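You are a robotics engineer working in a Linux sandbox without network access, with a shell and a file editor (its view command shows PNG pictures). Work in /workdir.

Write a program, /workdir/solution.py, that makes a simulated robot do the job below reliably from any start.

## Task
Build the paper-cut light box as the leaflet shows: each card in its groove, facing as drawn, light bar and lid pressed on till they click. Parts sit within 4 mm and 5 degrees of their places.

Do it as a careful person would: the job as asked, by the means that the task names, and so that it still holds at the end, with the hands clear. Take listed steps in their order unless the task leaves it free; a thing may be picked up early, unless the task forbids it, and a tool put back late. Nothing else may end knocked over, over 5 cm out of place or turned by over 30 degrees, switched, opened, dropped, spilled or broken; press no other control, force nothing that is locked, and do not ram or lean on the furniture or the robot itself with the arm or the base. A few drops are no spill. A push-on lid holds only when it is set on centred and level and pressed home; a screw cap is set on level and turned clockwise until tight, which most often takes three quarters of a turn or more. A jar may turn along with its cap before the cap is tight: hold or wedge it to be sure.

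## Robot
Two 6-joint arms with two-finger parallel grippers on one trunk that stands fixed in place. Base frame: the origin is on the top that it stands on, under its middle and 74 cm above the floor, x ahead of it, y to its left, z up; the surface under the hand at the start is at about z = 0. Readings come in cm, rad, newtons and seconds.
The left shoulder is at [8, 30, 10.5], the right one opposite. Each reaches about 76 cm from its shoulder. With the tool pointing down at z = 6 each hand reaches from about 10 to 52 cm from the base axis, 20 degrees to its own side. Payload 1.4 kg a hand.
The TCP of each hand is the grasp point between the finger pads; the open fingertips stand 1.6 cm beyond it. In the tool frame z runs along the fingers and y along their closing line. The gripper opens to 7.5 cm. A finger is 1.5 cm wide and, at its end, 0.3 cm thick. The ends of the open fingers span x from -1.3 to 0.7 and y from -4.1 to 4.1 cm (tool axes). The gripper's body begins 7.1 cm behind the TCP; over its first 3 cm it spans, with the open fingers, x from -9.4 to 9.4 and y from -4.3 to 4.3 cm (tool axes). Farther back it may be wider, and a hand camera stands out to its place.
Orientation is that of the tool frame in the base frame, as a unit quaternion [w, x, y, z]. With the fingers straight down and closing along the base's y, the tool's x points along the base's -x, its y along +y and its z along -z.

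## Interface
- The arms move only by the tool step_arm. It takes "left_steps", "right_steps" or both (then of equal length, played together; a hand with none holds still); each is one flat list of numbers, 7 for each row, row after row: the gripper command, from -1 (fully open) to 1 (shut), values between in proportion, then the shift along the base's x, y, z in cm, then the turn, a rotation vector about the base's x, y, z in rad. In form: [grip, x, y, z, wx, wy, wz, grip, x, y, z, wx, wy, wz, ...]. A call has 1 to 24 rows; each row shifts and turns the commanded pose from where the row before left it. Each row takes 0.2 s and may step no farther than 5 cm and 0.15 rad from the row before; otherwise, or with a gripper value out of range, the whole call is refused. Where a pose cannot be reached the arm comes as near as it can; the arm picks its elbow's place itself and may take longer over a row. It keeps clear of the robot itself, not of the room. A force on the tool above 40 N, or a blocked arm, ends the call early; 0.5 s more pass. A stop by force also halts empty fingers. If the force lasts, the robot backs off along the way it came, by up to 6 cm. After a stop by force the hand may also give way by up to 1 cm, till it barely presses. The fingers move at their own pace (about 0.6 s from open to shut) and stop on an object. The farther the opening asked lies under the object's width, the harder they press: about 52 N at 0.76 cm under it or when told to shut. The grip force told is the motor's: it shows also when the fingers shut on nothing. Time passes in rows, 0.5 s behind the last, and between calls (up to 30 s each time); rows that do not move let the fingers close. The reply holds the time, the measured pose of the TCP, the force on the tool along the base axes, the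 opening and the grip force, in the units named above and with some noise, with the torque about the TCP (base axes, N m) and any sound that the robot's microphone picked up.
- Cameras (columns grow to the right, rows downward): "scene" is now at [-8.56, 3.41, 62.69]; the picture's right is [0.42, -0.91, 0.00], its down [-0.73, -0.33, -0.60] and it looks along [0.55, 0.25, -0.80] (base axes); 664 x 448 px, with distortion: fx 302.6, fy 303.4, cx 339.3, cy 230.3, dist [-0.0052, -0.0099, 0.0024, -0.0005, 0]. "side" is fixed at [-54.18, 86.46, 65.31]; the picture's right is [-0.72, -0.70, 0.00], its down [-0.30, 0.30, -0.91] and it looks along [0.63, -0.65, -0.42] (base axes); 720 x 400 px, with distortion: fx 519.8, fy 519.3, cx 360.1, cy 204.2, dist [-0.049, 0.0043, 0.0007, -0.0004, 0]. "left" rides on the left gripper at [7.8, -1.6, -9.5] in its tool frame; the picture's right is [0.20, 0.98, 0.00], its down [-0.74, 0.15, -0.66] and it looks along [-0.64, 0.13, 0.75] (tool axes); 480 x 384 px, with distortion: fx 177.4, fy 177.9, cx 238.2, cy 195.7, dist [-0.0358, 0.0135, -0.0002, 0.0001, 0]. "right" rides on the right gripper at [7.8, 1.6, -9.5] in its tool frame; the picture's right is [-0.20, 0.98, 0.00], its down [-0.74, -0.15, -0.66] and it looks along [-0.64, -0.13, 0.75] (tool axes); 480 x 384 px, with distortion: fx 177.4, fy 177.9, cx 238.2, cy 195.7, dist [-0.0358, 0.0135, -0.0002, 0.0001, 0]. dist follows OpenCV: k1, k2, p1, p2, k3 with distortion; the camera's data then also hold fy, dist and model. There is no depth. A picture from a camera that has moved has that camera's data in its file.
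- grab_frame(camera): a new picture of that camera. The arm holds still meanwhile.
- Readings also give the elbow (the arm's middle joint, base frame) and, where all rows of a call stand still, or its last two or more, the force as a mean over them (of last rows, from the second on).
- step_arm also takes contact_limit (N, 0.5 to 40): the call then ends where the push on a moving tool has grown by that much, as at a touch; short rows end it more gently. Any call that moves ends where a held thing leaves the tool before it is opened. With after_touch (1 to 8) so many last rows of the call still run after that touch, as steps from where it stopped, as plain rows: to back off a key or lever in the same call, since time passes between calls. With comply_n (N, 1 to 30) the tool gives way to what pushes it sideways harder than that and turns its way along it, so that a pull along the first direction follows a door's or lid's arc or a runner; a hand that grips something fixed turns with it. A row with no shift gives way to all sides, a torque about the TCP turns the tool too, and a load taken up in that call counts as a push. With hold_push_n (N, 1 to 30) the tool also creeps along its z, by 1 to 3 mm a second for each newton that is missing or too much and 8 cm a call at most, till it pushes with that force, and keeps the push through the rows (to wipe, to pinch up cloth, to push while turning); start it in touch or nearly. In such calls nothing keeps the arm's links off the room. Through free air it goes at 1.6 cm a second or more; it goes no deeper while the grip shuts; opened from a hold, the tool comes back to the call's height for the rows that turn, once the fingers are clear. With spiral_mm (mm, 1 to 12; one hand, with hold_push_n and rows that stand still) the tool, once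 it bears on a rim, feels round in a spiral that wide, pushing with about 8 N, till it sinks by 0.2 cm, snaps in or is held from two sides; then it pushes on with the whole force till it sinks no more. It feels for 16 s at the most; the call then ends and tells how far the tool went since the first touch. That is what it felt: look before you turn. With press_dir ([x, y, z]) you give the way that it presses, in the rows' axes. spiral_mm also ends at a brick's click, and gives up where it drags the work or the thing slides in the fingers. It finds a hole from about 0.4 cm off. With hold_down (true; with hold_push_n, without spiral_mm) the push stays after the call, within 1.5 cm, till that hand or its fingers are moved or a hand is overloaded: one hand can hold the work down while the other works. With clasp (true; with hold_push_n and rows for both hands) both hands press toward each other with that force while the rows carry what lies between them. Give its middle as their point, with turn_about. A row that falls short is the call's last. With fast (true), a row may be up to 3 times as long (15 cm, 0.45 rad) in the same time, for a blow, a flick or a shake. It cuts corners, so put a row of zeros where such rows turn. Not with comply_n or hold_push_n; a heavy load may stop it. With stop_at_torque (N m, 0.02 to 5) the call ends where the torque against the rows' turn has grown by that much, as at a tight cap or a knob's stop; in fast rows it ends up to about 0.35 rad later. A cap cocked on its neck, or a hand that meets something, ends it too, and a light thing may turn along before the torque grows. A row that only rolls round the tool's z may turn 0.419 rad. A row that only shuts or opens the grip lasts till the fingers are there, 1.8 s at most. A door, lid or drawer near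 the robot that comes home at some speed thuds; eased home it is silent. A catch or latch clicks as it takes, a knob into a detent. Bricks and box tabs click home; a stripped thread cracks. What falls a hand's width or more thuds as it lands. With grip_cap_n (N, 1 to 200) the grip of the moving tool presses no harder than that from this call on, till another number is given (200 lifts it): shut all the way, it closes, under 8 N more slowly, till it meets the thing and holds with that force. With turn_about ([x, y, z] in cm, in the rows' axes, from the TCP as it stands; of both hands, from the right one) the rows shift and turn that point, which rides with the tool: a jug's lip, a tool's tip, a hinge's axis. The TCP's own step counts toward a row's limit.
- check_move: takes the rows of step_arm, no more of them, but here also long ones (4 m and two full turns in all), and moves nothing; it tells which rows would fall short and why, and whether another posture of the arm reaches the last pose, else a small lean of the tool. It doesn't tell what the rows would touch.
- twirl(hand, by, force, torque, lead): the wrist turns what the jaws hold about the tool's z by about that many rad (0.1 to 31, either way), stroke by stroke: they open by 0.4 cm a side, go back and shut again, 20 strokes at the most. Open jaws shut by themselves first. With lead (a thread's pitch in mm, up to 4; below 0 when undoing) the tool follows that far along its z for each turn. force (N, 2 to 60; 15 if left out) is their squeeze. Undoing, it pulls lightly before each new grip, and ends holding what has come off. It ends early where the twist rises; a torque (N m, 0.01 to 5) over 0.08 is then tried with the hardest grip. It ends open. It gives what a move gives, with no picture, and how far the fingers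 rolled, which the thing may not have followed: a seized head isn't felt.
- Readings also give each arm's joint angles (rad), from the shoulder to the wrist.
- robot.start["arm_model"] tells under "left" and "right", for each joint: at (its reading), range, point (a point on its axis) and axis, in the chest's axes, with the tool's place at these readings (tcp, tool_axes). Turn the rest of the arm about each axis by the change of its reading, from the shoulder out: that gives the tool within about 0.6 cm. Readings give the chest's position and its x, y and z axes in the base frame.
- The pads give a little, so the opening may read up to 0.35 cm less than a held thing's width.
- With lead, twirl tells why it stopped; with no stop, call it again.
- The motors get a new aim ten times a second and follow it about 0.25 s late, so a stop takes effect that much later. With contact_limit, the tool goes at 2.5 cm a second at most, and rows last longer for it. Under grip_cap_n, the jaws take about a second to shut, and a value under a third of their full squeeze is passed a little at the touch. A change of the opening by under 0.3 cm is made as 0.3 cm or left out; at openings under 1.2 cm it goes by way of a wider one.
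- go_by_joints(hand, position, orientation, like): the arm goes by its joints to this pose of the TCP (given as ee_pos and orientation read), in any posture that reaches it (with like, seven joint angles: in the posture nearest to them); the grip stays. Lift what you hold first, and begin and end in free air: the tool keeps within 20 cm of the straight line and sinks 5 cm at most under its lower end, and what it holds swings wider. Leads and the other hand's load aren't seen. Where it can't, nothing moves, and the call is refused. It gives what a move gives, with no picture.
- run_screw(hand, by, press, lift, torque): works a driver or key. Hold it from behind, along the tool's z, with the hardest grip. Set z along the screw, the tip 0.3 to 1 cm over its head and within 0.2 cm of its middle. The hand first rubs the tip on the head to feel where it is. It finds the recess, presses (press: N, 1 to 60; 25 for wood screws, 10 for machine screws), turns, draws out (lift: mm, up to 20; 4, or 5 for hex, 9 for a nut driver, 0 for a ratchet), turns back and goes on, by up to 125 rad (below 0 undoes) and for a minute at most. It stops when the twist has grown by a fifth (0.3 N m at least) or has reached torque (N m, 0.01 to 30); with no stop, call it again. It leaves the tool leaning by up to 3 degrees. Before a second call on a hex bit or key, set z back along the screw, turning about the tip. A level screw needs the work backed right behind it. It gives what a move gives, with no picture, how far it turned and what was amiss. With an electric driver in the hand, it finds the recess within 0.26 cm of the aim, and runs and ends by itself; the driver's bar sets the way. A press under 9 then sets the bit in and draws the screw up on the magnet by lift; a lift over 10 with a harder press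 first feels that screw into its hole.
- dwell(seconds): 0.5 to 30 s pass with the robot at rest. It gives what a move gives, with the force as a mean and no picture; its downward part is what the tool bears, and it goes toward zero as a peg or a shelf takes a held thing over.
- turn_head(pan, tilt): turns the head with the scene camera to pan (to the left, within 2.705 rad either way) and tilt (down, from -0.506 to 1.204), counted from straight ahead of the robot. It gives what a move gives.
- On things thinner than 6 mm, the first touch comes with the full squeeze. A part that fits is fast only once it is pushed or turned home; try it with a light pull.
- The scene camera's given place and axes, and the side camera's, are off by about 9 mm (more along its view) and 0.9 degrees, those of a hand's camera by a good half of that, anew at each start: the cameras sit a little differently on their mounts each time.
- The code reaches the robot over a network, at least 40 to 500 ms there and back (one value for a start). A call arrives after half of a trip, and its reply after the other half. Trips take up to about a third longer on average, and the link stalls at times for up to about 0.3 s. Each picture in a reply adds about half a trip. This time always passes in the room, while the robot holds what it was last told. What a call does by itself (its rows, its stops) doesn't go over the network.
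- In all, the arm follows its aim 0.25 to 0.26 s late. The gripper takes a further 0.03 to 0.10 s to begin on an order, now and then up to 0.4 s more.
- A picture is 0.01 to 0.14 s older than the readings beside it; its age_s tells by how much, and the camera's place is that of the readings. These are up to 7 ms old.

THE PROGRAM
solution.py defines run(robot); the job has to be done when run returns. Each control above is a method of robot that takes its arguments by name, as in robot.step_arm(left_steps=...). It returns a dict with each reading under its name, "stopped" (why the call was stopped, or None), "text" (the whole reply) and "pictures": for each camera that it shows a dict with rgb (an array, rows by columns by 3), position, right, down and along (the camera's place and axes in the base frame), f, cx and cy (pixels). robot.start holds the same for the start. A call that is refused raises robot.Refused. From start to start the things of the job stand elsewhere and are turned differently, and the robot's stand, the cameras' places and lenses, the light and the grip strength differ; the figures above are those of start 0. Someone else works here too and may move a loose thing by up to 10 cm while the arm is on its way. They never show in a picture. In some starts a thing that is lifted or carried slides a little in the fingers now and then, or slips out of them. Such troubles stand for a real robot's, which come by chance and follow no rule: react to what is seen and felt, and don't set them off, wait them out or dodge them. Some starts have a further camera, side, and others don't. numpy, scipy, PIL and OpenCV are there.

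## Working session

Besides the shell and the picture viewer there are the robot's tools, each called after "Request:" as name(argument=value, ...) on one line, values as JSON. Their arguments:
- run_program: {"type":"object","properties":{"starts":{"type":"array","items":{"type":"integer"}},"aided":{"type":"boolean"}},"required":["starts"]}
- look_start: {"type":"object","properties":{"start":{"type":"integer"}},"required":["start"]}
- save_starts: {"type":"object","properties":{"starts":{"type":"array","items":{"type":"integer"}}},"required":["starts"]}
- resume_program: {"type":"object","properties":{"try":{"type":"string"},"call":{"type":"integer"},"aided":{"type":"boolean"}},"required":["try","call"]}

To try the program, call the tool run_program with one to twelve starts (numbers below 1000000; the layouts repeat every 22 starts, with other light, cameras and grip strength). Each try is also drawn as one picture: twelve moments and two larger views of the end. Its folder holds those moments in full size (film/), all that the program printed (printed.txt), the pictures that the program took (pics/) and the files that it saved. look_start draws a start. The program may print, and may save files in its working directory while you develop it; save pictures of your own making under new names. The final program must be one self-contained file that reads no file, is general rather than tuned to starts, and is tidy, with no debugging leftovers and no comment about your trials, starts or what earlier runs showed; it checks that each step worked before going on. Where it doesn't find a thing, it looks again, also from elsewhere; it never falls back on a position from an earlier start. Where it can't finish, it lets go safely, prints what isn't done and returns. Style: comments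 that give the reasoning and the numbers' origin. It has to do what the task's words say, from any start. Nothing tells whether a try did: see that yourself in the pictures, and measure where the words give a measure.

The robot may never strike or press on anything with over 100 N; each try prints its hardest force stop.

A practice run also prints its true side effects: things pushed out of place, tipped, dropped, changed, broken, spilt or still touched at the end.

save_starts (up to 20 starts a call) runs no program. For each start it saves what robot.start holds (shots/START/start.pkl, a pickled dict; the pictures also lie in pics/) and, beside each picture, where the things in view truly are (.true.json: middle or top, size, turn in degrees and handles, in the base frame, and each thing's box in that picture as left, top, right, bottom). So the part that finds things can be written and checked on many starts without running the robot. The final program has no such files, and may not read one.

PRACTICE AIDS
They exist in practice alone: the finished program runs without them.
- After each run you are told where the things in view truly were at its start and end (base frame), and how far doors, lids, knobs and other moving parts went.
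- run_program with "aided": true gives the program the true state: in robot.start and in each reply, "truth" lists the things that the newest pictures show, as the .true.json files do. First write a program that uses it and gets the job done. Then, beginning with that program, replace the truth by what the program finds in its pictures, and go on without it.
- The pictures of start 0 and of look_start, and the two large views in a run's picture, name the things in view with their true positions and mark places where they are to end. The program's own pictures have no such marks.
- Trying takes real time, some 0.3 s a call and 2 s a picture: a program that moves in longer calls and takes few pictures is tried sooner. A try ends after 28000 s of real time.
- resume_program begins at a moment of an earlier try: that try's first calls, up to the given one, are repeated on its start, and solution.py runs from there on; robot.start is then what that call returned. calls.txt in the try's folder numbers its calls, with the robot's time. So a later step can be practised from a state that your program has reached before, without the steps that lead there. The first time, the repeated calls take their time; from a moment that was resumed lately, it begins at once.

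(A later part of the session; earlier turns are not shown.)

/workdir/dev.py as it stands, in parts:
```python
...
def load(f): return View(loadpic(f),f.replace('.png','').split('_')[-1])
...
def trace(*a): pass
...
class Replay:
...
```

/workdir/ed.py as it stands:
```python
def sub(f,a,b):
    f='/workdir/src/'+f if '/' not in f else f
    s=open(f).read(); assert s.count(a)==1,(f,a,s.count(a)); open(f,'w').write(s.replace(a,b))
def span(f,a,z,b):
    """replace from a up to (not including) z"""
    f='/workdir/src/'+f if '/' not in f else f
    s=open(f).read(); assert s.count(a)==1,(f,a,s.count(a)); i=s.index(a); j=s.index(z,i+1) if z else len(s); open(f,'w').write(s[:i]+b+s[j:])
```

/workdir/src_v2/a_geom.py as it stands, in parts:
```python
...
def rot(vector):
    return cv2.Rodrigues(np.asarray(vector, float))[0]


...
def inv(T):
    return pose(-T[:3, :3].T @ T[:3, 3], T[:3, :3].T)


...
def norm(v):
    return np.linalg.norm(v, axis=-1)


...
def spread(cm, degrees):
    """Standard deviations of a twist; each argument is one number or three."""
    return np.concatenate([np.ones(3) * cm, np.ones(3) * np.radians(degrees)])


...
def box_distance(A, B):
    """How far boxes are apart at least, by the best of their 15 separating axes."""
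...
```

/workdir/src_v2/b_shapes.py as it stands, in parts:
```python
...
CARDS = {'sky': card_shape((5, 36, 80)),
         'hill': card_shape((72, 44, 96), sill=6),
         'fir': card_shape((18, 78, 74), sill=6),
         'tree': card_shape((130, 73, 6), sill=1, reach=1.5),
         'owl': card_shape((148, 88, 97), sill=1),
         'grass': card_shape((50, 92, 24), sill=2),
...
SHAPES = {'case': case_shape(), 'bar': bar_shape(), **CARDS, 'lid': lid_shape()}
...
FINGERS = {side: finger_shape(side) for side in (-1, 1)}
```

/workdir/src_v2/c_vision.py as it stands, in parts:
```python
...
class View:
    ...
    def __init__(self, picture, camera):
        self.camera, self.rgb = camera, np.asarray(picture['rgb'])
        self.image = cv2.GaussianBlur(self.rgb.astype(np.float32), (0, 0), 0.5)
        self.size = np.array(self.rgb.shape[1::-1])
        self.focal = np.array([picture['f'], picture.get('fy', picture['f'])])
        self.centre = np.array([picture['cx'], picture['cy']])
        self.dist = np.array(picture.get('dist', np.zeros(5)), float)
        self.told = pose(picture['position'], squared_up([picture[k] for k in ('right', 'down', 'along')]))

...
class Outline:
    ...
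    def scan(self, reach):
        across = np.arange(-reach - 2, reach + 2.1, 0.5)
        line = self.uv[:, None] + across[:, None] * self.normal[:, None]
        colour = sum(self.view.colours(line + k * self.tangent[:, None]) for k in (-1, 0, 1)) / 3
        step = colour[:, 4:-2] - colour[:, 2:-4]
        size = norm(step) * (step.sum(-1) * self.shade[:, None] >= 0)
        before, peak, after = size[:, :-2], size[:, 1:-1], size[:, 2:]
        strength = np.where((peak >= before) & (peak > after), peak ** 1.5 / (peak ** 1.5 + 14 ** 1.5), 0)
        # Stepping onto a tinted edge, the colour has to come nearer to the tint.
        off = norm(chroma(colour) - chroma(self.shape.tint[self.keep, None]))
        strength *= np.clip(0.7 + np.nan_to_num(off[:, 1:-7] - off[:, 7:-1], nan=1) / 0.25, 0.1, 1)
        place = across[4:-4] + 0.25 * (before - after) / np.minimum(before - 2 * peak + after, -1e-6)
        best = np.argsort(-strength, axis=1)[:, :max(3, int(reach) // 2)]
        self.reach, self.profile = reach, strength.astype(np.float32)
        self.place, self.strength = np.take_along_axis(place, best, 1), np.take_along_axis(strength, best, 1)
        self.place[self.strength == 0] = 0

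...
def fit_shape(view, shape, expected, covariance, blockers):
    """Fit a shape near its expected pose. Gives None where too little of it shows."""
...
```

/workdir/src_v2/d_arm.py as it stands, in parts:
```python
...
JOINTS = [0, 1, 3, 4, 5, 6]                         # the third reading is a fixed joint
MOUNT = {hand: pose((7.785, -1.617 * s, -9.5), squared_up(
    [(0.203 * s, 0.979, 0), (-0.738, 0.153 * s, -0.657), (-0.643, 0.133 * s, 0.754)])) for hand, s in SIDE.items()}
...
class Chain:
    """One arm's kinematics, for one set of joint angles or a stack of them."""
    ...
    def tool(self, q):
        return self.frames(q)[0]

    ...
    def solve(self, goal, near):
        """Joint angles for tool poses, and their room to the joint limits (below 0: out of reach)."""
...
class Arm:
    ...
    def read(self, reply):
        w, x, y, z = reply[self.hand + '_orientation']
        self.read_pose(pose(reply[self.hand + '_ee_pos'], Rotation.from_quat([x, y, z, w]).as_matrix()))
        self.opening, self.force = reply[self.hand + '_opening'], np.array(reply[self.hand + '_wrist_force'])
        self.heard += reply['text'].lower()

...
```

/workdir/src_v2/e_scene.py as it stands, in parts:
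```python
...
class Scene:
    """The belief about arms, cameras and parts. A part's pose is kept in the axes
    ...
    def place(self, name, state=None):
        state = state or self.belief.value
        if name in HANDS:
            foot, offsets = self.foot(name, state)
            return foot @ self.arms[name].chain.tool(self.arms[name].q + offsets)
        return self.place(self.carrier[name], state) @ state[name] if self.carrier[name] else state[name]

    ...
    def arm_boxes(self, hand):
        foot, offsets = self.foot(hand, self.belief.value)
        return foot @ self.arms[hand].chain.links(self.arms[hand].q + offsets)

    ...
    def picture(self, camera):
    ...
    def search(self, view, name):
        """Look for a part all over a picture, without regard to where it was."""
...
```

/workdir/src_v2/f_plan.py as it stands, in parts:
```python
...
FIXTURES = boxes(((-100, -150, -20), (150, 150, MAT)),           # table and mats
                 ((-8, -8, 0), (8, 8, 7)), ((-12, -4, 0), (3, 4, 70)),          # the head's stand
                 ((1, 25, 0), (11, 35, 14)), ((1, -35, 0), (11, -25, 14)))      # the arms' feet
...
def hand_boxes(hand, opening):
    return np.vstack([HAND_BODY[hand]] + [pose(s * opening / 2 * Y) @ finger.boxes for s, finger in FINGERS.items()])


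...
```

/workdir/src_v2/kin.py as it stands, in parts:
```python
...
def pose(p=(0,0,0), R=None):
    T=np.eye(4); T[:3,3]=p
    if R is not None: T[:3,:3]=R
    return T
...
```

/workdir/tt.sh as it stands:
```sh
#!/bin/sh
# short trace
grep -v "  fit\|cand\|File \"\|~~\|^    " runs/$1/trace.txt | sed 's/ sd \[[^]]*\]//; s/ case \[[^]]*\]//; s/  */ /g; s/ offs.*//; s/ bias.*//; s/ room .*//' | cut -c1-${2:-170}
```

View /workdir/v/a.png

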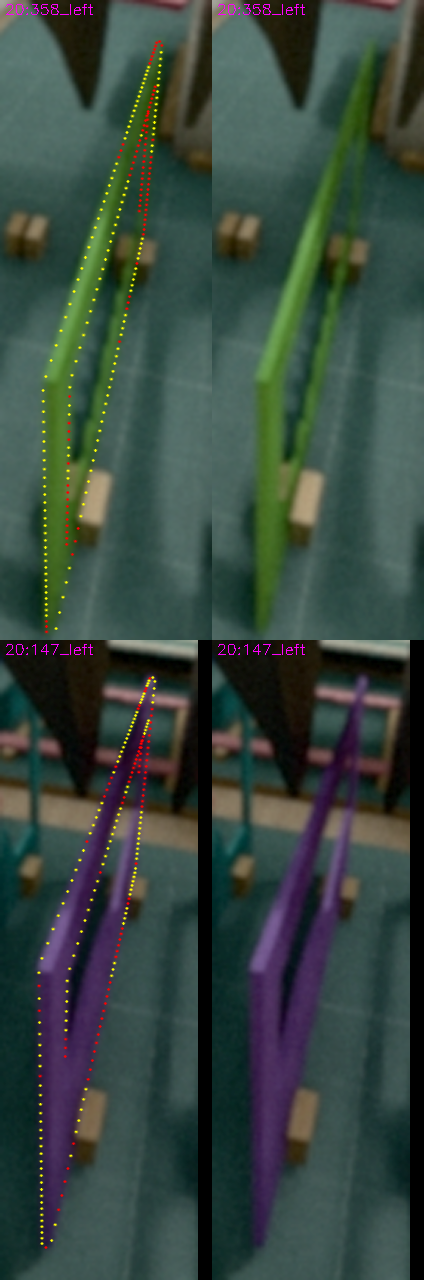

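```bash
cd /workdir && cat dev.py && cat > t33.py <<'E'
import glob,cv2,numpy as np,re
np.set_printoptions(precision=1,suppress=True)
for d in sorted(glob.glob('runs/01[67]_*')):
    txt=open(d+'/trace.txt').read()
    for cam in ('left','right','scene'):
        fs=sorted(glob.glob(d+'/pics/*_%s.png'%cam))[1::4]; P=[]
        for f in fs:
            im=cv2.GaussianBlur(cv2.imread(f).astype(np.float32),(0,0),0.5)
            g=np.linalg.norm(np.diff(im,axis=1),axis=-1); P.append(np.r_[im.mean(),np.percentile(g,[30,50,70,80,90,97])])
        s=[(m[0],float(m[1]),int(m[2])) for m in re.findall(r'fit %s (\w+) ([\d.]+) (\d+)'%cam,txt)]
        c=[x[1] for x in s if x[0]=='case' and x[2]>200]; k=[x[1] for x in s if x[0] not in('case','lid','bar') and x[2]>60]
        if len(k) and P: print(d[5:],cam,np.mean(P,0),'sd80 %.1f'%np.std(P,0)[4],'case %.2f cards %.2f min %.2f'%(np.median(c),np.median(k),min(k)))
E
python3 t33.py | sort -k2,2 | cut -c1-130
```

```text
import sys,pickle,json,glob,time,os
for f in sorted(glob.glob('/workdir/src/[a-y]_*.py')): exec(compile(open(f).read(),f,'exec'))
np.set_printoptions(precision=2,suppress=True,linewidth=200)
def loadpic(f):
    f=f.replace('.png','')
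    d=json.load(open(f+'.json')); d['rgb']=cv2.imread(f+'.png')[:,:,::-1].copy(); return d
def load(f): return View(loadpic(f),f.replace('.png','').split('_')[-1])
def draw(v,fits,sc=2,im=None):
    if im is None: im=cv2.resize(v.rgb[:,:,::-1],None,fx=sc,fy=sc,interpolation=cv2.INTER_CUBIC)
    for f in fits:
        if f is None: continue
        for u,w in zip(f.outline.uv,f.worth): cv2.circle(im,tuple(((u+.5)*sc*16-8).astype(int)),14,(0,255,0) if w>.35 else (0,0,255),-1,cv2.LINE_AA,4)
    return im
def tile(ims,cols):
    H=max(i.shape[0] for i in ims);W=max(i.shape[1] for i in ims); M=np.zeros((-(-len(ims)//cols)*H,cols*W,3),np.uint8)
    for k,i in enumerate(ims): M[k//cols*H:k//cols*H+i.shape[0],k%cols*W:k%cols*W+i.shape[1]]=i
    return M
def ortho(v,M,o,a,b,ra,rb,ppc=60,gain=1.0):
    s=np.arange(ra[0],ra[1],1/ppc); t=np.arange(rb[1],rb[0],-1/ppc)
    P=np.array(o,float)+s[None,:,None]*a+t[:,None,None]*b
    uv=v.pixels(xf(M,P)).astype(np.float32)
    im=cv2.remap(v.rgb[:,:,::-1],uv[...,0],uv[...,1],cv2.INTER_CUBIC)
    im=(255*(im/255.)**(1/gain)).astype(np.uint8)
    for i in range(int(np.ceil(ra[0])),int(ra[1])+1):
        x=int(round((i-ra[0])*ppc)); cv2.putText(im,str(i),(x-6,12),0,.4,(0,255,255))
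        for j in range(int(np.ceil(rb[0])),int(rb[1])+1):
            y=int(round((rb[1]-j)*ppc)); cv2.drawMarker(im,(x,y),(0,0,255),0,6)
            if i==int(np.ceil(ra[0])): cv2.putText(im,str(j),(2,y-2),0,.4,(0,255,255))
    return im
def tw(t): return np.r_[t[:3],np.degrees(t[3:])]
TN={'case':'light box case','bar':'battery light bar','lid':'light box lid','mount':'scalloped mount',**{n:n+' layer' for n in 'sky hill fir tree owl grass'.split()}}
def truth(s):
    t={t['name']:t for k in (s%22,s%22+22) for f in glob.glob(f'shots/{k}/pics/*.true.json') for t in json.load(open(f))['things']}
    return {n:pose(t[m]['centre'][:2]+[.9])@turn(Z,(t[m]['yaw']+180)%180-90) for n,m in TN.items() if m in t}
class Fake:
    def __init__(s,n): s.start=pickle.load(open(f'shots/{n}/start.pkl','rb'))
def wire(im,v,M,stack,sc,col=(0,255,255)):
    for P in box_corners(M@stack):
        for i in range(8):
            for k in(1,2,4):
                if not i&k:
                    L=np.linspace(P[i],P[i|k],9); L=L[L[:,2]>1]
                    if len(L)>1: cv2.polylines(im,[np.rint((v.pixels(L)+.5)*sc*16-8).astype(np.int32)],False,col,1,cv2.LINE_AA,4)
    return im
def trace(*a): pass
def world(s):
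    S=Scene(Fake(s))
    for n,T in truth(s).items():
        S.belief.set(n,T,ON_MAT/10); S.carrier[n]=None
        if n in CARDS: S.racks[n]=T
    for h,a in S.arms.items(): a.q=a.chain.solve(hand_pose((38,30*SIDE[h],22),0,25),a.q)[0]
    return S
def gdesc(g):
    if g is None: return 'None'
    T=g.tool; return '%s yaw %d tilt %d y %.1f lean %d worth %.1f'%(g.hand,np.degrees(np.arctan2(-T[0,1],T[1,1])),np.degrees(np.arctan2(-T[2,0],-T[2,2])),xf(T,[0,0,1.65])[1],round(np.degrees(np.arcsin(T[2,1]))),g.worth)
class Replay:
    def __init__(s,d):
        s.ims,s.rec,s.start=pickle.load(open(f'runs/{d}/trace.pkl','rb'))
        s.files=sorted([f for f in glob.glob(f'runs/{d}/pics/*.png') if '/000_' not in f],key=lambda f:int(f.split('/')[-1].split('_')[0]))
    def grab_frame(s,camera): return {'pictures':{camera:loadpic(s.files[s.k])}}
    def views(s,S):
        s.k=-1
        for i,(c,kw,r) in enumerate(s.rec):
            if c=='grab_frame': s.k+=1; yield i+1,S.picture(kw['camera'])
            else:
                for a in S.arms.values(): a.read(r); a.aim=a.q; a.read(r)
016_start0 left [111.6   1.1   1.8   3.6   6.4  16.9  50.1] sd80 1.3 case 0.85 cards 0.71 min 0.59
016_start1 left [109.5   1.3   2.2   3.8   6.3  16.1  47.9] sd80 1.0 case 0.84 cards 0.70 min 0.50
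016_start11 left [101.    1.8   2.8   4.5   6.5  14.3  38.4] sd80 0.8 case 0.79 cards 0.61 min 0.45
016_start12 left [115.6   1.9   3.    4.9   7.3  15.3  36.3] sd80 0.8 case 0.72 cards 0.55 min 0.43
016_start3 left [103.8   1.3   2.    3.7   6.1  15.5  46.6] sd80 1.0 case 0.84 cards 0.70 min 0.58
016_start4 left [102.5   1.3   2.1   3.8   6.2  14.9  38.9] sd80 1.0 case 0.78 cards 0.62 min 0.48
016_start6 left [101.7   1.    1.6   3.3   5.8  14.9  40.4] sd80 1.0 case 0.80 cards 0.65 min 0.50
016_start9 left [85.5  1.2  1.9  3.3  5.1 12.  32.6] sd80 0.9 case 0.77 cards 0.56 min 0.43
017_start15 left [105.1   1.    1.6   3.2   5.8  15.   44.7] sd80 1.0 case 0.84 cards 0.65 min 0.49
017_start16 left [104.2   0.9   1.5   3.2   5.8  15.   44.3] sd80 1.0 case 0.82 cards 0.66 min 0.52
017_start17 left [112.    1.    1.7   3.6   6.8  17.4  43.8] sd80 1.2 case 0.77 cards 0.64 min 0.52
017_start18 left [109.6   1.4   2.2   3.9   6.5  15.7  41.2] sd80 1.1 case 0.78 cards 0.59 min 0.46
017_start19 left [98.8  1.6  2.4  4.1  6.1 14.6 43.6] sd80 0.9 case 0.84 cards 0.68 min 0.49
017_start20 left [95.7  1.2  2.   3.5  5.8 13.4 32.3] sd80 0.9 case 0.74 cards 0.54 min 0.39
017_start21 left [82.5  1.3  2.   3.4  5.3 13.5 41.8] sd80 0.9 case 0.83 cards 0.69 min 0.55
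017_start27 left [100.2   1.    1.6   3.2   5.7  14.   36.4] sd80 1.1 case 0.76 cards 0.58 min 0.44
017_start29 left [101.8   1.3   2.1   3.7   6.3  16.   46.8] sd80 0.8 case 0.83 cards 0.66 min 0.48
017_start32 left [107.1   1.4   2.3   4.    6.5  15.5  39.3] sd80 1.0 case 0.77 cards 0.58 min 0.45
017_start35 left [109.9   2.1   3.3   5.4   7.7  17.9  57.8] sd80 0.8 case 0.87 cards 0.73 min 0.63
016_start0 right [111.2   2.    3.2   5.2   7.4  17.2  53.3] sd80 0.5 case 0.83 cards 0.72 min 0.60
016_start1 right [115.4   1.5   2.4   4.1   6.2  14.4  39.7] sd80 0.9 case 0.74 cards 0.63 min 0.55
016_start12 right [94.1  1.7  2.7  4.3  6.1 13.9 46.2] sd80 0.5 case 0.83 cards 0.65 min 0.60
016_start3 right [94.9  1.6  2.5  4.1  6.1 14.3 41.4] sd80 0.6 case 0.80 cards 0.63 min 0.44
016_start4 right [100.1   1.1   1.8   3.4   5.9  14.9  41.3] sd80 0.8 case 0.80 cards 0.59 min 0.31
016_start6 right [106.4   1.9   3.    4.9   7.1  15.   37.8] sd80 0.6 case 0.71 cards 0.59 min 0.44
017_start17 right [115.8   2.1   3.2   5.2   7.6  17.2  53. ] sd80 0.8 case 0.85 cards 0.70 min 0.59
017_start19 right [107.6   1.5   2.4   4.2   6.6  15.8  46.6] sd80 1.0 case 0.80 cards 0.67 min 0.53
017_start20 right [111.2   1.1   1.8   3.7   6.6  17.2  48.7] sd80 0.6 case 0.81 cards 0.68 min 0.55
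017_start21 right [104.9   1.3   2.1   3.7   6.3  14.9  37.3] sd80 0.8 case 0.70 cards 0.55 min 0.43
017_start27 right [95.3  1.4  2.2  3.7  5.5 12.5 37.8] sd80 0.8 case 0.76 cards 0.62 min 0.58
017_start32 right [104.    1.6   2.5   4.    5.9  13.4  37. ] sd80 0.5 case 0.76 cards 0.60 min 0.51
017_start35 right [94.3  0.9  1.4  3.1  5.8 15.4 42.9] sd80 0.9 case 0.80 cards 0.64 min 0.45
016_start0 scene [140.6   1.4   2.3   3.9   6.   14.6  47.9] sd80 0.3 case 0.76 cards 0.74 min 0.57
016_start1 scene [125.7   0.9   1.6   3.2   5.5  13.7  45.5] sd80 0.3 case 0.80 cards 0.76 min 0.54
016_start11 scene [127.4   1.3   2.    3.4   5.3  12.6  40. ] sd80 0.3 case 0.73 cards 0.72 min 0.52
016_start12 scene [119.6   1.1   1.8   3.2   5.3  12.8  40.2] sd80 0.3 case 0.75 cards 0.72 min 0.56
016_start3 scene [117.8   0.9   1.4   2.8   4.9  12.3  38.5] sd80 0.3 case 0.71 cards 0.68 min 0.41
016_start4 scene [115.    1.1   1.8   3.1   5.   12.2  38.8] sd80 0.3 case 0.73 cards 0.70 min 0.43
016_start6 scene [123.2   1.7   2.7   4.3   6.2  13.6  44.8] sd80 0.3 case 0.78 cards 0.75 min 0.57
016_start9 scene [114.5   1.2   1.9   3.3   5.1  12.3  40.4] sd80 0.3 case 0.76 cards 0.73 min 0.52
017_start15 scene [121.1   1.9   2.9   4.6   6.4  13.   40.8] sd80 0.2 case 0.77 cards 0.73 min 0.51
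017_start16 scene [114.2   2.1   3.2   5.    6.7  12.6  37.4] sd80 0.2 case 0.74 cards 0.70 min 0.48
017_start17 scene [111.2   1.6   2.5   4.    5.7  12.3  38.4] sd80 0.3 case 0.75 cards 0.70 min 0.57
017_start18 scene [119.7   0.9   1.5   2.8   4.8  11.9  38.1] sd80 0.3 case 0.72 cards 0.71 min 0.56
017_start19 scene [111.    1.    1.6   2.9   4.7  11.7  40.4] sd80 0.4 case 0.74 cards 0.73 min 0.54
017_start20 scene [128.    1.9   2.9   4.6   6.5  13.7  40.5] sd80 0.2 case 0.72 cards 0.70 min 0.52
017_start21 scene [136.    0.9   1.6   3.1   5.5  14.1  42.8] sd80 0.4 case 0.71 cards 0.70 min 0.60
017_start24 scene [110.8   0.9   1.5   3.    5.3  13.6  42.3] sd80 0.0 case 0.74 cards 0.68 min 0.66
017_start27 scene [124.6   1.6   2.6   4.2   6.   13.3  43.9] sd80 0.3 case 0.77 cards 0.74 min 0.48
017_start29 scene [118.1   1.    1.6   2.9   4.7  11.5  36.5] sd80 0.4 case 0.71 cards 0.71 min 0.50
017_start32 scene [115.6   1.1   1.7   3.1   5.   11.9  37.7] sd80 0.3 case 0.74 cards 0.70 min 0.58
017_start35 scene [107.8   1.8   2.8   4.4   6.1  12.1  35.4] sd80 0.2 case 0.71 cards 0.67 min 0.33
```

```bash
cd /workdir && grep -l "left the tool" runs/*/trace.txt; ./tt.sh 017_start15 | head -22;  cat > t34.py <<'E'
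from dev import *
for d in sys.argv[1:]:
    ims,rec,start=pickle.load(open(f'runs/{d}/trace.pkl','rb'))
    for i,(c,kw,r) in enumerate(rec):
        if 'left the tool' in (r.get('text') or ''):
            h='left' if 'left_steps' in kw else 'right'
            for j in range(i-6,i+1):
                if rec[j][0]=='step_arm': print(d,j+1,rec[j][2]['clock'],rec[j][2][h+'_ee_pos'],rec[j][2][h+'_opening'],rec[j][2][h+'_gripper_force'])
            print(r['text'])
E
python3 t34.py 016_start9 017_start15 | cut -c1-200 | grep -v "^right\|^chest\|^head\|elbow\|joint a\|orient\|torque"
```

```text
runs/016_start9/trace.txt
runs/017_start15/trace.txt
[17 59s] == grip bar left yaw 90 tilt 6 y 4.0 lean -5 worth 11.3
[21 72s] grasp miss [ 0.35 0.6 2.95 -0.17 0.25 -0.22]
[23 74s] grasp miss [ 0.16 0.05 1.72 0.11 0.18 -0.09]
[25 76s] grasp miss [ 0.04 -0.1 0.05 0.1 0.1 -0.04]
[27 79s] opening 1.51
[30 81s] held bar ends [-9.5 14.3 -7.76] [-11.49 28.06 -7.86] rot [-0.04 -4.96 8.24] F [-1.4 2.1 -5.3] 1.51
[30 81s] aside [ 14. 0. 0. 0. 0. -20.] 14
[36 102s] held bar ends [ 7.49 -6.29 -10.13] [ 12.19 6.79 -10.16] rot [ 0.04 0.9 -19.79] F [1.2 0.2 3. ] 1.51
[36 102s] line up [0.28 0.26 0.37]
[39 104s] held bar ends [ 7.68 -6.57 -9.95] [12.49 6.48 -9.96] rot [ -0.03 0.16 -20.23] F [-0.6 0.7 -3.9] 1.51
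[39 104s] line up [0.05 0.06 0.16]
[44 111s] == grip bar left yaw -90 tilt 14 y 0.0 lean 0 worth 11.5
[47 115s] grasp miss [ 0.74 -0.09 2.9 0.24 -0.06 -0.25]
[49 117s] grasp miss [ 0.45 -0.19 1.62 0.32 -0. -0.19]
[51 119s] grasp miss [-0. -0.07 -0.04 0.15 -0.03 0.04]
[53 122s] opening 1.51
[54 124s] !! ['stopped in row 10 (left hand): the held thing left the tool; the commanded pose is now the measured one']
[54 124s] TROUBLE the left arm was stopped: stopped in row 10 (left hand): the held thing left the tool; the commanded pose is now the measured one
[59 136s] == grip bar left yaw -90 tilt 14 y 0.0 lean 0 worth 11.5
[63 147s] grasp miss [ 0.59 0.18 2.83 -0.26 0.13 0.17]
[65 149s] grasp miss [ 0.49 0.11 1.93 -0.15 0.09 0.08]
[67 151s] grasp miss [ 0.01 -0.13 -0.11 0.15 0.01 0.09]
016_start9 25 81.6 [19.06, 42.77, 2.55] 2.34 0.0
016_start9 26 83.3 [19.19, 42.8, 2.52] 1.53 54.3
016_start9 27 85.9 [19.25, 42.8, 5.43] 1.53 55.1
016_start9 30 93.3 [21.11, 55.59, 12.27] 0.0 39.1
clock: 93.3
left_ee_pos: [21.11, 55.59, 12.27]
left_wrist_force: [1.3, -0.6, -0.2]
left_opening: 0.0
left_gripper_force: 39.1
left joints allow a turn about the tool's z of: [2.793, -1.396]
stopped in row 8 (left hand): the held thing left the tool; the commanded pose is now the measured one
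017_start15 48 116.8 [38.81, 12.4, 4.61] 2.99 0.1
017_start15 50 118.7 [38.87, 12.35, 2.92] 2.99 0.1
017_start15 52 120.2 [38.88, 12.37, 2.89] 2.3 0.1
017_start15 53 121.6 [38.9, 12.33, 2.89] 1.51 51.9
017_start15 54 124.5 [39.07, 12.31, 5.77] 0.0 40.1
clock: 124.5
left_ee_pos: [39.07, 12.31, 5.77]
left_wrist_force: [0.0, 0.5, -0.7]
left_opening: 0.0
left_gripper_force: 40.1
left joints allow a turn about the tool's z of: [4.014, -0.175]
stopped in row 10 (left hand): the held thing left the tool; the commanded pose is now the measured one
```

```bash
cd /workdir && python3 - <<'E'
from ed import *
sub('c_vision.py',"""        self.camera, self.rgb = camera, np.asarray(picture['rgb'])
        self.image = cv2.GaussianBlur(self.rgb.astype(np.float32), (0, 0), 0.5)
""","""        self.camera, self.rgb = camera, np.asarray(picture['rgb'])
        self.image = cv2.GaussianBlur(self.rgb.astype(np.float32), (0, 0), 0.5)
        # Cameras differ in brightness and blur, so a step in colour is weighed against the picture's strong ones.
        self.fair_step = 0.25 * np.percentile(norm(np.diff(self.image, axis=1)), 97)
""")
sub('c_vision.py',"(peak ** 1.5 + 14 ** 1.5), 0)","(peak ** 1.5 + self.view.fair_step ** 1.5), 0)")
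E
cat > t35.py <<'E'
from dev import *
# true and false supports, for resting parts seen by hand cameras
rng=np.random.default_rng(0)
for d in sys.argv[1:]:
    R=Replay(d); txt=open(f'runs/{d}/trace.txt').read(); import re
    calls=[int(m) for m in re.findall(r'\[(\d+) \d+s\] grasp miss',txt)][::3]+[int(m) for m in re.findall(r'\[(\d+) \d+s\] TROUBLE the (?:hill|grass) is not where',txt)][:3]
    out=[]
    for c in calls:
        f=R.files[sum(r[0]=='grab_frame' for r in R.rec[:c])-1]; v=load(f); n,uv,w,M=R.ims['%03d_%s'%(c,v.camera)][0]
        if n not in CARDS: continue
        op=[r[2][v.camera+'_opening'] for r in R.rec[:c] if r[0]=='step_arm'][-1]
        bl=[(inv(MOUNT[v.camera])@pose(s*op/2*Y),g.planes,0.4) for s,g in FINGERS.items()]
        row=[]; fs=v.fair_step
        for v.fair_step in (14,fs):
            row.append(fit_shape(v,SHAPES[n],M,np.diag(spread(.05,.3)**2),bl).support)
            row.append(max((x.support if x else 0) for x in [fit_shape(v,SHAPES[n],M@pose((dx,0,0)),np.diag(spread((0.7, 0.7, 0.2), (1, 1, 4))**2),bl) for dx in(-2.6,2.6)]))
        out.append(row)
    out=np.array(out); print(d,'true old',out[:,0].min().round(2),'new',np.sort(out[:,2]),'\n   false old',out[:,1].max().round(2),'new',np.sort(out[:,3]))
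E
python3 t35.py 017_start20 016_start9 017_start35 016_start12 017_start21
```

```text
017_start20 true old 0.4 new [0.55 0.57 0.6  0.61 0.62 0.62 0.63 0.63 0.73 0.83] 
   false old 0.63 new [0.27 0.52 0.56 0.56 0.6  0.6  0.6  0.63 0.65 0.73]
016_start9 true old 0.45 new [0.6  0.62 0.63 0.63 0.64 0.65 0.71 0.8 ] 
   false old 0.74 new [0.34 0.37 0.6  0.61 0.63 0.65 0.65 0.8 ]
017_start35 true old 0.43 new [0.49 0.62 0.65 0.69 0.75 0.77 0.9 ] 
   false old 0.73 new [0.44 0.49 0.49 0.59 0.62 0.71 0.75]
016_start12 true old 0.44 new [0.56 0.56 0.56 0.59 0.6  0.67 0.69 0.72] 
   false old 0.69 new [0.43 0.56 0.56 0.57 0.57 0.6  0.61 0.73]
017_start21 true old 0.44 new [0.52 0.6  0.6  0.63 0.64 0.66 0.78 0.8 ] 
   false old 0.77 new [0.24 0.5  0.53 0.6  0.61 0.62 0.64 0.8 ]
```

```bash
cd /workdir && grep -h "would meet" runs/01[4-7]*/trace.txt | cut -c1-200; cat > t36.py <<'E'
from dev import *
d='017_start24'; R=Replay(d); S=Scene(R)
for i,(c,kw,r) in enumerate(R.rec):
    if c!='step_arm': continue
    for a in S.arms.values(): a.q=np.array(r[a.hand+'_joint angles'])[JOINTS]; a.aim=a.q; a.read(r)
    if i>=17:
        A=np.vstack([S.arm_boxes('right'),S.place('right')@hand_boxes('right',3)]); B=np.vstack([FIXTURES[3:4],S.arm_boxes('left')])
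        D=box_distance(A[:,None],B[None]); print(i+1,'would meet' in r['text'],r['right_ee_pos'],D.min(0),D.argmin(0))
E
python3 t36.py; cat t32.py
```

```text
[20 78s] !! ['right hand out of reach, approached as far as the arm can: row 11 (row 11: the arm would meet the other arm; short by 0.8 cm and 0.017 rad)']
[36 142s] !! ['right hand out of reach, approached as far as the arm can: row 7 (row 7: the arm would meet the other arm; short by 1.5 cm and 0.052 rad)']
[38 144s] !! ['right hand out of reach, approached as far as the arm can: row 2 (row 2: the arm would meet the other arm; short by 0.7 cm and 0.017 rad)']
[39 145s] !! ['left hand out of reach, approached as far as the arm can: row 1 (row 1: the arm would meet the other arm; short by 0.5 cm and 0.017 rad)']
18 False [37.67, -30.29, 22.96] [51.42 52.85 52.16 52.95] [1 1 1 3]
19 False [19.55, 22.07, 15.77] [5.41 6.   1.41 4.84] [16 16  2  2]
20 True [15.33, 26.69, 9.9] [0.55 0.68 2.56 9.5 ] [16 16  2  2]
21 False [15.38, 27.28, 12.17] [0.64 0.8  1.57 8.1 ] [16 16  2  2]
22 False [40.94, -21.08, 22.23] [49.1  50.82 45.   43.82] [6 6 3 3]
23 False [37.57, -29.56, 22.46] [51.28 52.93 52.27 52.37] [1 1 1 3]
25 False [37.54, -29.58, 22.43] [51.28 52.93 52.27 52.39] [1 1 1 3]
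26 False [37.64, -29.57, 22.41] [51.29 52.93 52.25 52.48] [1 1 1 3]
28 False [37.67, -29.57, 22.45] [51.29 52.93 52.25 52.48] [1 1 1 3]
29 False [37.72, -29.63, 22.55] [51.3  52.93 52.25 52.46] [1 1 1 3]
31 False [37.73, -29.64, 22.57] [51.3  52.93 52.25 52.48] [1 1 1 3]
32 False [37.76, -29.66, 22.6] [51.31 52.92 52.24 52.5 ] [1 1 1 3]
34 False [37.77, -29.68, 22.61] [51.3  52.92 52.25 52.52] [1 1 1 3]
35 False [18.33, 23.07, 16.25] [5.03 4.68 1.11 4.69] [15 16  2  2]
36 True [15.71, 26.37, 9.02] [0.96 1.02 3.05 9.62] [16 16  2  1]
38 True [15.55, 26.71, 8.81] [0.81 0.83 3.19 9.47] [16 16  2  1]
39 True [15.53, 26.72, 8.81] [0.79 0.81 3.17 9.46] [16 16  2  1]
40 False [41.59, -9.84, 22.27] [41.74 43.49 34.56 32.18] [6 6 2 3]
41 False [37.84, -29.44, 22.06] [51.27 52.94 52.27 52.41] [1 1 1 3]
exec(open('dev.py').read())
for s in map(int,sys.argv[1:]):
    S=world(s); n='bar'
    if n not in S.carrier: print(s,'no truth'); continue
    g=choose_grip(S,n,S.place(n))
    if g: print(s,'direct',gdesc(g)); continue
    g=choose_grip(S,n,S.place(n),True); print(s,'any',gdesc(g),end=' ')
    if not g: print(); continue
    print('clear %.2f'%Space(S,g.hand,3,n).clearance(g.q[None])[0],end=' ')
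    H=pinched(n,inv(g.tool)); S.belief.set(n,H,ON_MAT); S.carrier[n]=g.hand; sp=Space(S,g.hand,3,n); ok=[]
    for x,y,yaw in itertools.product((14,16.3),(-20,-8,0,6),(0,-20,20,180,160,-160)):
        P=S.place('case')@pose((x,y,0))@turn(Z,yaw); q,room=S.joints_for(g.hand,P@inv(H))
        if room>.1 and sp.clearance(q[None])>.8 and least_distance((P@SHAPES[n].boxes)[None],sp.fixed)>.5: ok.append((x,y,yaw))
    print(len(ok),ok[:3])
```

```bash
cd /workdir && cat > t37.py <<'E'
import glob,re,numpy as np,sys
np.set_printoptions(precision=2,suppress=True,linewidth=200)
rows=[]
for d in sorted(sum([glob.glob(f'runs/{r}_*') for r in sys.argv[1:]],[])):
    hand=None; prev=None
    for l in open(d+'/trace.txt'):
        m=re.search(r'== grip (\w+) (\w+) yaw (-?\d+)',l)
        if m: name,hand,yaw=m.groups(); prev=None
        m=re.search(r'\[(\d+) .*held (\w+) ends \[(.*?)\] \[(.*?)\] rot \[(.*?)\].* F \[(.*?)\]',l)
        if m and m[2] not in('lid',):
            a,b,r,F=[np.array(x.split(),float) for x in m.groups()[2:]]
            lead,trail=(b,a) if hand=='left' else (a,b); c=int(m[1])
            if prev is not None and c-prev[0]==4 and abs(prev[1][2]-.7)<.5 and lead[2]<.3: rows.append((d[5:],name,hand,prev[1],lead,trail,F,c))
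            prev=(c,lead)
for hand in('left','right'):
  for isbar in (0,1):
    R=[r for r in rows if r[2]==hand and (r[1]=='bar')==isbar]
    if not R: continue
    ok=[r for r in R if r[4][2]<-.55]; print(hand,isbar,len(R),len(ok))
    for k in(3,4,5): print('  ',np.mean([r[k] for r in ok],0),np.std([r[k] for r in ok],0))
    for r in R:
        if r[4][2]>=-.55: print('   stuck',*r)
E
python3 t37.py 016 017
```

```text
left 0 111 102
   [-0.01  6.78  0.69] [0.05 0.08 0.08]
   [ 0.04  6.97 -0.85] [0.05 0.05 0.09]
   [-0.04 -6.95  0.66] [0.08 0.05 0.1 ]
   stuck 016_start11 owl left [-0.04  6.82  0.49] [-0.17  6.94 -0.11] [ 0.04 -6.97  1.47] [-2.7 -1.2 12.7] 265
   stuck 016_start12 sky left [-0.07  6.84  0.61] [-0.23  6.97 -0.2 ] [-0.12 -6.94  1.39] [-1.8 -2.  11.1] 78
   stuck 016_start12 tree left [-0.08  6.74  0.66] [-0.04  6.86 -0.54] [-0.15 -7.06  1.  ] [-1.2 -0.7  2.9] 237
   stuck 016_start12 grass left [-0.02  6.83  0.7 ] [-0.25  6.95 -0.25] [-0.02 -6.95  1.36] [-1.7 -1.7 12. ] 317
   stuck 016_start4 tree left [-0.08  6.87  0.8 ] [-0.12  6.98 -0.37] [-0.08 -6.93  1.19] [-1.1 -3.6 10.1] 256
   stuck 017_start15 owl left [-0.05  6.72  0.65] [-0.18  6.94 -0.14] [-0.02 -6.95  1.58] [-3.4 -0.9 10.4] 291
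   stuck 017_start19 tree left [-0.01  6.71  0.76] [-0.13  6.8  -0.31] [-0.   -7.1   1.34] [-2.1 -3.  10.1] 223
   stuck 017_start21 tree left [-0.08  6.76  0.71] [-0.11  6.94 -0.39] [-0.08 -6.98  1.13] [-1.8 -3.5  9.9] 233
   stuck 017_start29 fir left [0.05 6.78 0.59] [-0.21  6.91 -0.15] [-0.1  -6.99  1.51] [-1.5 -1.4 13.5] 173
left 1 19 19
   [-0.01  6.58  0.69] [0.05 0.06 0.07]
   [-0.02  7.01 -0.91] [0.08 0.03 0.09]
   [-0.1  -6.81  0.53] [0.08 0.03 0.09]
right 0 30 30
   [-0.   -6.82  0.64] [0.05 0.08 0.1 ]
   [ 0.05 -6.97 -0.93] [0.05 0.03 0.1 ]
   [-0.02  6.95  0.55] [0.06 0.03 0.13]
```

```bash
cd /workdir; diff -rq src src_v2; grep -n '!!' runs/016_start3/trace.txt | cut -c1-400; grep -c "out of reach" runs/01[67]*/trace.txt | grep -v ":0"; cat > t38.py <<'E'
from dev import *
d,h,a,b=sys.argv[1],sys.argv[2],int(sys.argv[3]),int(sys.argv[4]); R=Replay(d); ch=Chain(R.start,h); T=ch.tool(ch.at); aim=ch.at
for i,(c,kw,r) in enumerate(R.rec):
    if c!='step_arm' or h+'_steps' not in kw: continue
    for row in np.reshape(kw[h+'_steps'],(-1,7)): T=pose(T[:3,3]+row[1:4],rot(row[4:])@T[:3,:3]); aim=ch.solve(T,aim)[0]
    q=np.array(r[h+'_joint angles'])[JOINTS]
    if a<=i+1<=b: print(i+1,len(kw[h+'_steps'])//7,'lag',np.rint((aim-q)*1e3).astype(int),'pos',r[h+'_ee_pos'],'cmd-pos',T[:3,3]-r[h+'_ee_pos'],'F',r[h+'_wrist_force'])
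    if 'out of reach' in r['text'] or r['stopped']: aim=q; T=ch.tool(q)
E
python3 t38.py 016_start3 right 0 222
```

```text
Files src/c_vision.py and src_v2/c_vision.py differ
142:[87 182s] !! ['heard: snap']
272:[169 300s] !! ["right hand out of reach, approached as far as the arm can: row 1 (row 1: the arm can't take that pose from this posture; short by 0.0 cm and 0.052 rad)"]
313:[198 344s] !! ['right hand out of reach, approached as far as the arm can: row 3 (row 3: joint 4 at its end (1 is at the shoulder); short by 1.1 cm and 0.017 rad)']
720:[458 716s] !! ['heard: snap']
runs/016_start3/trace.txt:2
runs/017_start24/trace.txt:4
3 9 lag [  7 -28  16 -17  21  15] pos [39.97, -29.11, 15.27] cmd-pos [-0.01 -0.07  0.52] F [10.7, -0.4, 4.6]
4 4 lag [ -9  -9  14 -26  19 -17] pos [36.73, -30.06, 23.22] cmd-pos [ 0.27 -0.71 -0.01] F [3.4, 2.0, 5.1]
12 16 lag [  7  25   4 -23  22  13] pos [28.33, 0.56, 20.59] cmd-pos [ 0.46  0.52 -0.77] F [-0.1, -2.3, 2.8]
14 9 lag [  9  32 -38  29 -19 -19] pos [28.05, 9.64, 20.76] cmd-pos [-0.48  0.47 -0.33] F [-7.3, -9.5, -7.6]
16 20 lag [ -8 -21  18  17  18  16] pos [36.69, -29.5, 22.88] cmd-pos [-0.9  -0.5  -0.07] F [7.0, 0.1, 5.6]
132 3 lag [-1 -4  0  5  9  7] pos [36.0, -29.82, 22.73] cmd-pos [-0.21 -0.18  0.08] F [3.4, 0.7, 3.6]
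133 17 lag [  8 -21  14 -20 -20 -13] pos [23.72, -8.39, 13.79] cmd-pos [-0.27  0.41  0.29] F [6.8, 3.5, 3.0]
135 4 lag [  8   2  16 -23 -21   3] pos [23.42, -8.36, 12.82] cmd-pos [-0.35  0.49 -0.34] F [2.1, 0.3, 3.1]
137 5 lag [  8  10  21 -26 -17  16] pos [23.35, -8.22, 11.0] cmd-pos [-0.41  0.35 -0.7 ] F [1.3, -1.9, 4.4]
139 3 lag [  4  10  16 -17 -17  11] pos [23.28, -8.12, 10.93] cmd-pos [-0.34  0.25 -0.63] F [1.6, -0.2, 3.5]
140 3 lag [  4  10  16 -16 -20  12] pos [23.36, -8.09, 10.92] cmd-pos [-0.42  0.22 -0.62] F [-0.3, -1.5, 2.5]
141 8 lag [  1  -8 -25  19 -18   6] pos [23.4, -8.36, 13.36] cmd-pos [-0.19  0.25  0.94] F [-2.1, -1.3, -4.2]
144 18 lag [  5  17 -19 -22  17  11] pos [25.07, 11.54, 23.33] cmd-pos [ 0.45  0.73 -0.01] F [-3.7, -7.7, -5.9]
147 4 lag [ -9 -33  13 -23   5 -15] pos [25.24, 11.14, 22.87] cmd-pos [ 0.5  -0.31  1.25] F [6.8, 12.3, 8.3]
150 21 lag [-2 -6  1 -4 -1  0] pos [25.21, 11.07, 23.11] cmd-pos [ 0.07 -0.02  0.29] F [1.8, 4.6, 4.1]
153 21 lag [-3 -2 -6  0  0  0] pos [25.25, 11.05, 23.11] cmd-pos [0.08 0.01 0.27] F [2.0, 5.1, 4.8]
156 5 lag [ -9 -33   9 -19 -16 -13] pos [25.61, 11.05, 21.8] cmd-pos [ 0.1  -0.13  1.38] F [5.7, 11.5, 7.8]
157 3 lag [-10 -32  13 -18 -21 -16] pos [25.79, 10.89, 21.5] cmd-pos [ 0.1  -0.22  1.19] F [5.0, 12.0, 8.6]
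160 9 lag [  9  36 -44  38  24  14] pos [25.75, 11.57, 20.33] cmd-pos [-0.05 -0.   -0.59] F [-4.8, -10.4, -8.4]
163 8 lag [  8  28   5 -16  22  13] pos [25.86, 12.05, 17.64] cmd-pos [ 0.16  0.43 -1.31] F [-0.6, -3.7, 0.6]
166 11 lag [  8 -37  15 -21  20 -13] pos [25.84, 12.15, 13.45] cmd-pos [0.05 0.07 1.35] F [7.3, 11.5, 5.0]
169 3 lag [  8 -41  15 -21  22 -15] pos [25.83, 12.15, 13.38] cmd-pos [0.06 0.07 1.42] F [-0.1, 0.1, 0.3]
170 8 lag [ -7 -13 107 -69  -6  -8] pos [26.07, 11.97, 18.38] cmd-pos [ 0.24 -0.13 -2.11] F [-7.6, -12.1, -7.3]
173 21 lag [-11 -48 103 -81  13  17] pos [36.89, -29.44, 24.15] cmd-pos [-0.12 -0.52 -1.22] F [6.5, 0.8, 6.2]
175 3 lag [-10 -46  96 -76  12  12] pos [36.85, -29.48, 23.96] cmd-pos [-0.08 -0.48 -1.03] F [6.5, -1.0, 6.1]
176 17 lag [ 10  21  74 -73 -20 -16] pos [28.28, -9.11, 15.36] cmd-pos [-0.23  0.52 -2.36] F [0.6, -0.9, 4.0]
178 8 lag [  7  17  79 -78   7  11] pos [28.05, -8.95, 14.37] cmd-pos [-0.08  0.1  -2.45] F [1.7, -1.5, 3.6]
180 6 lag [-10  16  81 -77  20  11] pos [28.29, -9.17, 14.32] cmd-pos [ 0.3  -0.48 -2.58] F [-1.5, 0.5, 3.7]
182 6 lag [ -9  18  78 -78  16 -13] pos [28.33, -9.28, 14.06] cmd-pos [ 0.47 -0.42 -2.5 ] F [-0.6, 1.6, 4.7]
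184 9 lag [ -8  18  72 -77 -17  13] pos [28.21, -9.26, 12.08] cmd-pos [-0.05  0.04 -2.26] F [0.3, 1.7, 3.6]
186 4 lag [ -6  19  68 -74 -18 -15] pos [28.22, -9.25, 11.84] cmd-pos [ 0.04  0.1  -2.18] F [0.0, 2.1, 3.5]
188 4 lag [  8  14  72 -78  12 -12] pos [28.09, -9.06, 11.82] cmd-pos [ 0.01  0.03 -2.21] F [2.1, -0.1, 3.7]
190 3 lag [  8  14  72 -78  10 -12] pos [28.07, -9.06, 11.8] cmd-pos [ 0.03  0.03 -2.19] F [2.8, -0.7, 3.3]
191 3 lag [  8  14  72 -76  12 -10] pos [28.07, -9.05, 11.79] cmd-pos [ 0.03  0.02 -2.18] F [2.3, 0.9, 6.1]
192 9 lag [ -2  11  41 -38   7 -12] pos [28.07, -9.27, 14.94] cmd-pos [ 0.2  -0.09 -1.39] F [-7.1, -3.3, -5.4]
195 19 lag [   6  -60  193 -102  -22   16] pos [23.51, 10.32, 26.78] cmd-pos [-0.63  0.19 -2.03] F [-2.3, -4.2, -4.7]
198 12 lag [ -17 -141  368 -205  -23   -4] pos [23.63, 10.31, 28.3] cmd-pos [ 0.29 -0.4  -2.82] F [-2.1, -4.5, -3.7]
199 11 lag [-12 -44  18 -40  -5  -1] pos [23.57, 9.98, 28.35] cmd-pos [ 0.31 -0.23  1.73] F [4.4, 10.4, 10.4]
200 5 lag [  6  17 -34  15  35 -18] pos [23.58, 9.85, 24.75] cmd-pos [0.46 0.04 0.22] F [-5.2, -10.8, -10.5]
203 6 lag [  2  -9  16 -34  36 -21] pos [23.76, 10.31, 23.25] cmd-pos [0.78 0.24 0.13] F [3.3, 4.2, 6.2]
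206 21 lag [ -2 -16 -11  -9  20 -10] pos [23.88, 9.91, 23.82] cmd-pos [ 0.46 -0.06  1.01] F [-0.2, 1.1, 0.0]
209 21 lag [ -1 -14  -6 -14  18 -11] pos [24.05, 9.99, 23.31] cmd-pos [ 0.42 -0.01  0.89] F [0.5, 0.5, 0.2]
212 21 lag [  0 -13  -6 -12  18 -11] pos [24.02, 9.9, 23.11] cmd-pos [0.41 0.   0.88] F [1.3, 1.3, 1.3]
215 21 lag [  0 -17  -4 -12  20  -9] pos [24.0, 9.97, 23.07] cmd-pos [ 0.37 -0.04  0.96] F [-0.3, -1.6, -2.4]
218 21 lag [  0 -21 -11 -10  17 -11] pos [23.95, 10.04, 22.94] cmd-pos [ 0.36 -0.04  1.27] F [3.0, 4.5, 4.4]
221 21 lag [  2 -20  -6 -12  18 -10] pos [24.03, 10.05, 23.32] cmd-pos [ 0.27 -0.06  1.15] F [3.3, 4.6, 3.7]
```

```bash
cd /workdir; grep "out of reach" runs/01[1-5]*/trace.txt | sed 's/out of reach, approached as far as the arm can//; s/(1 is at the shoulder)//' | cut -c1-190 | head -30
```

```text
runs/014_start0/trace.txt:[74 137s] !! ["left hand : row 1 (row 1: the arm can't take that pose from this posture; short by 0.0 cm and 0.07 rad)"]
```

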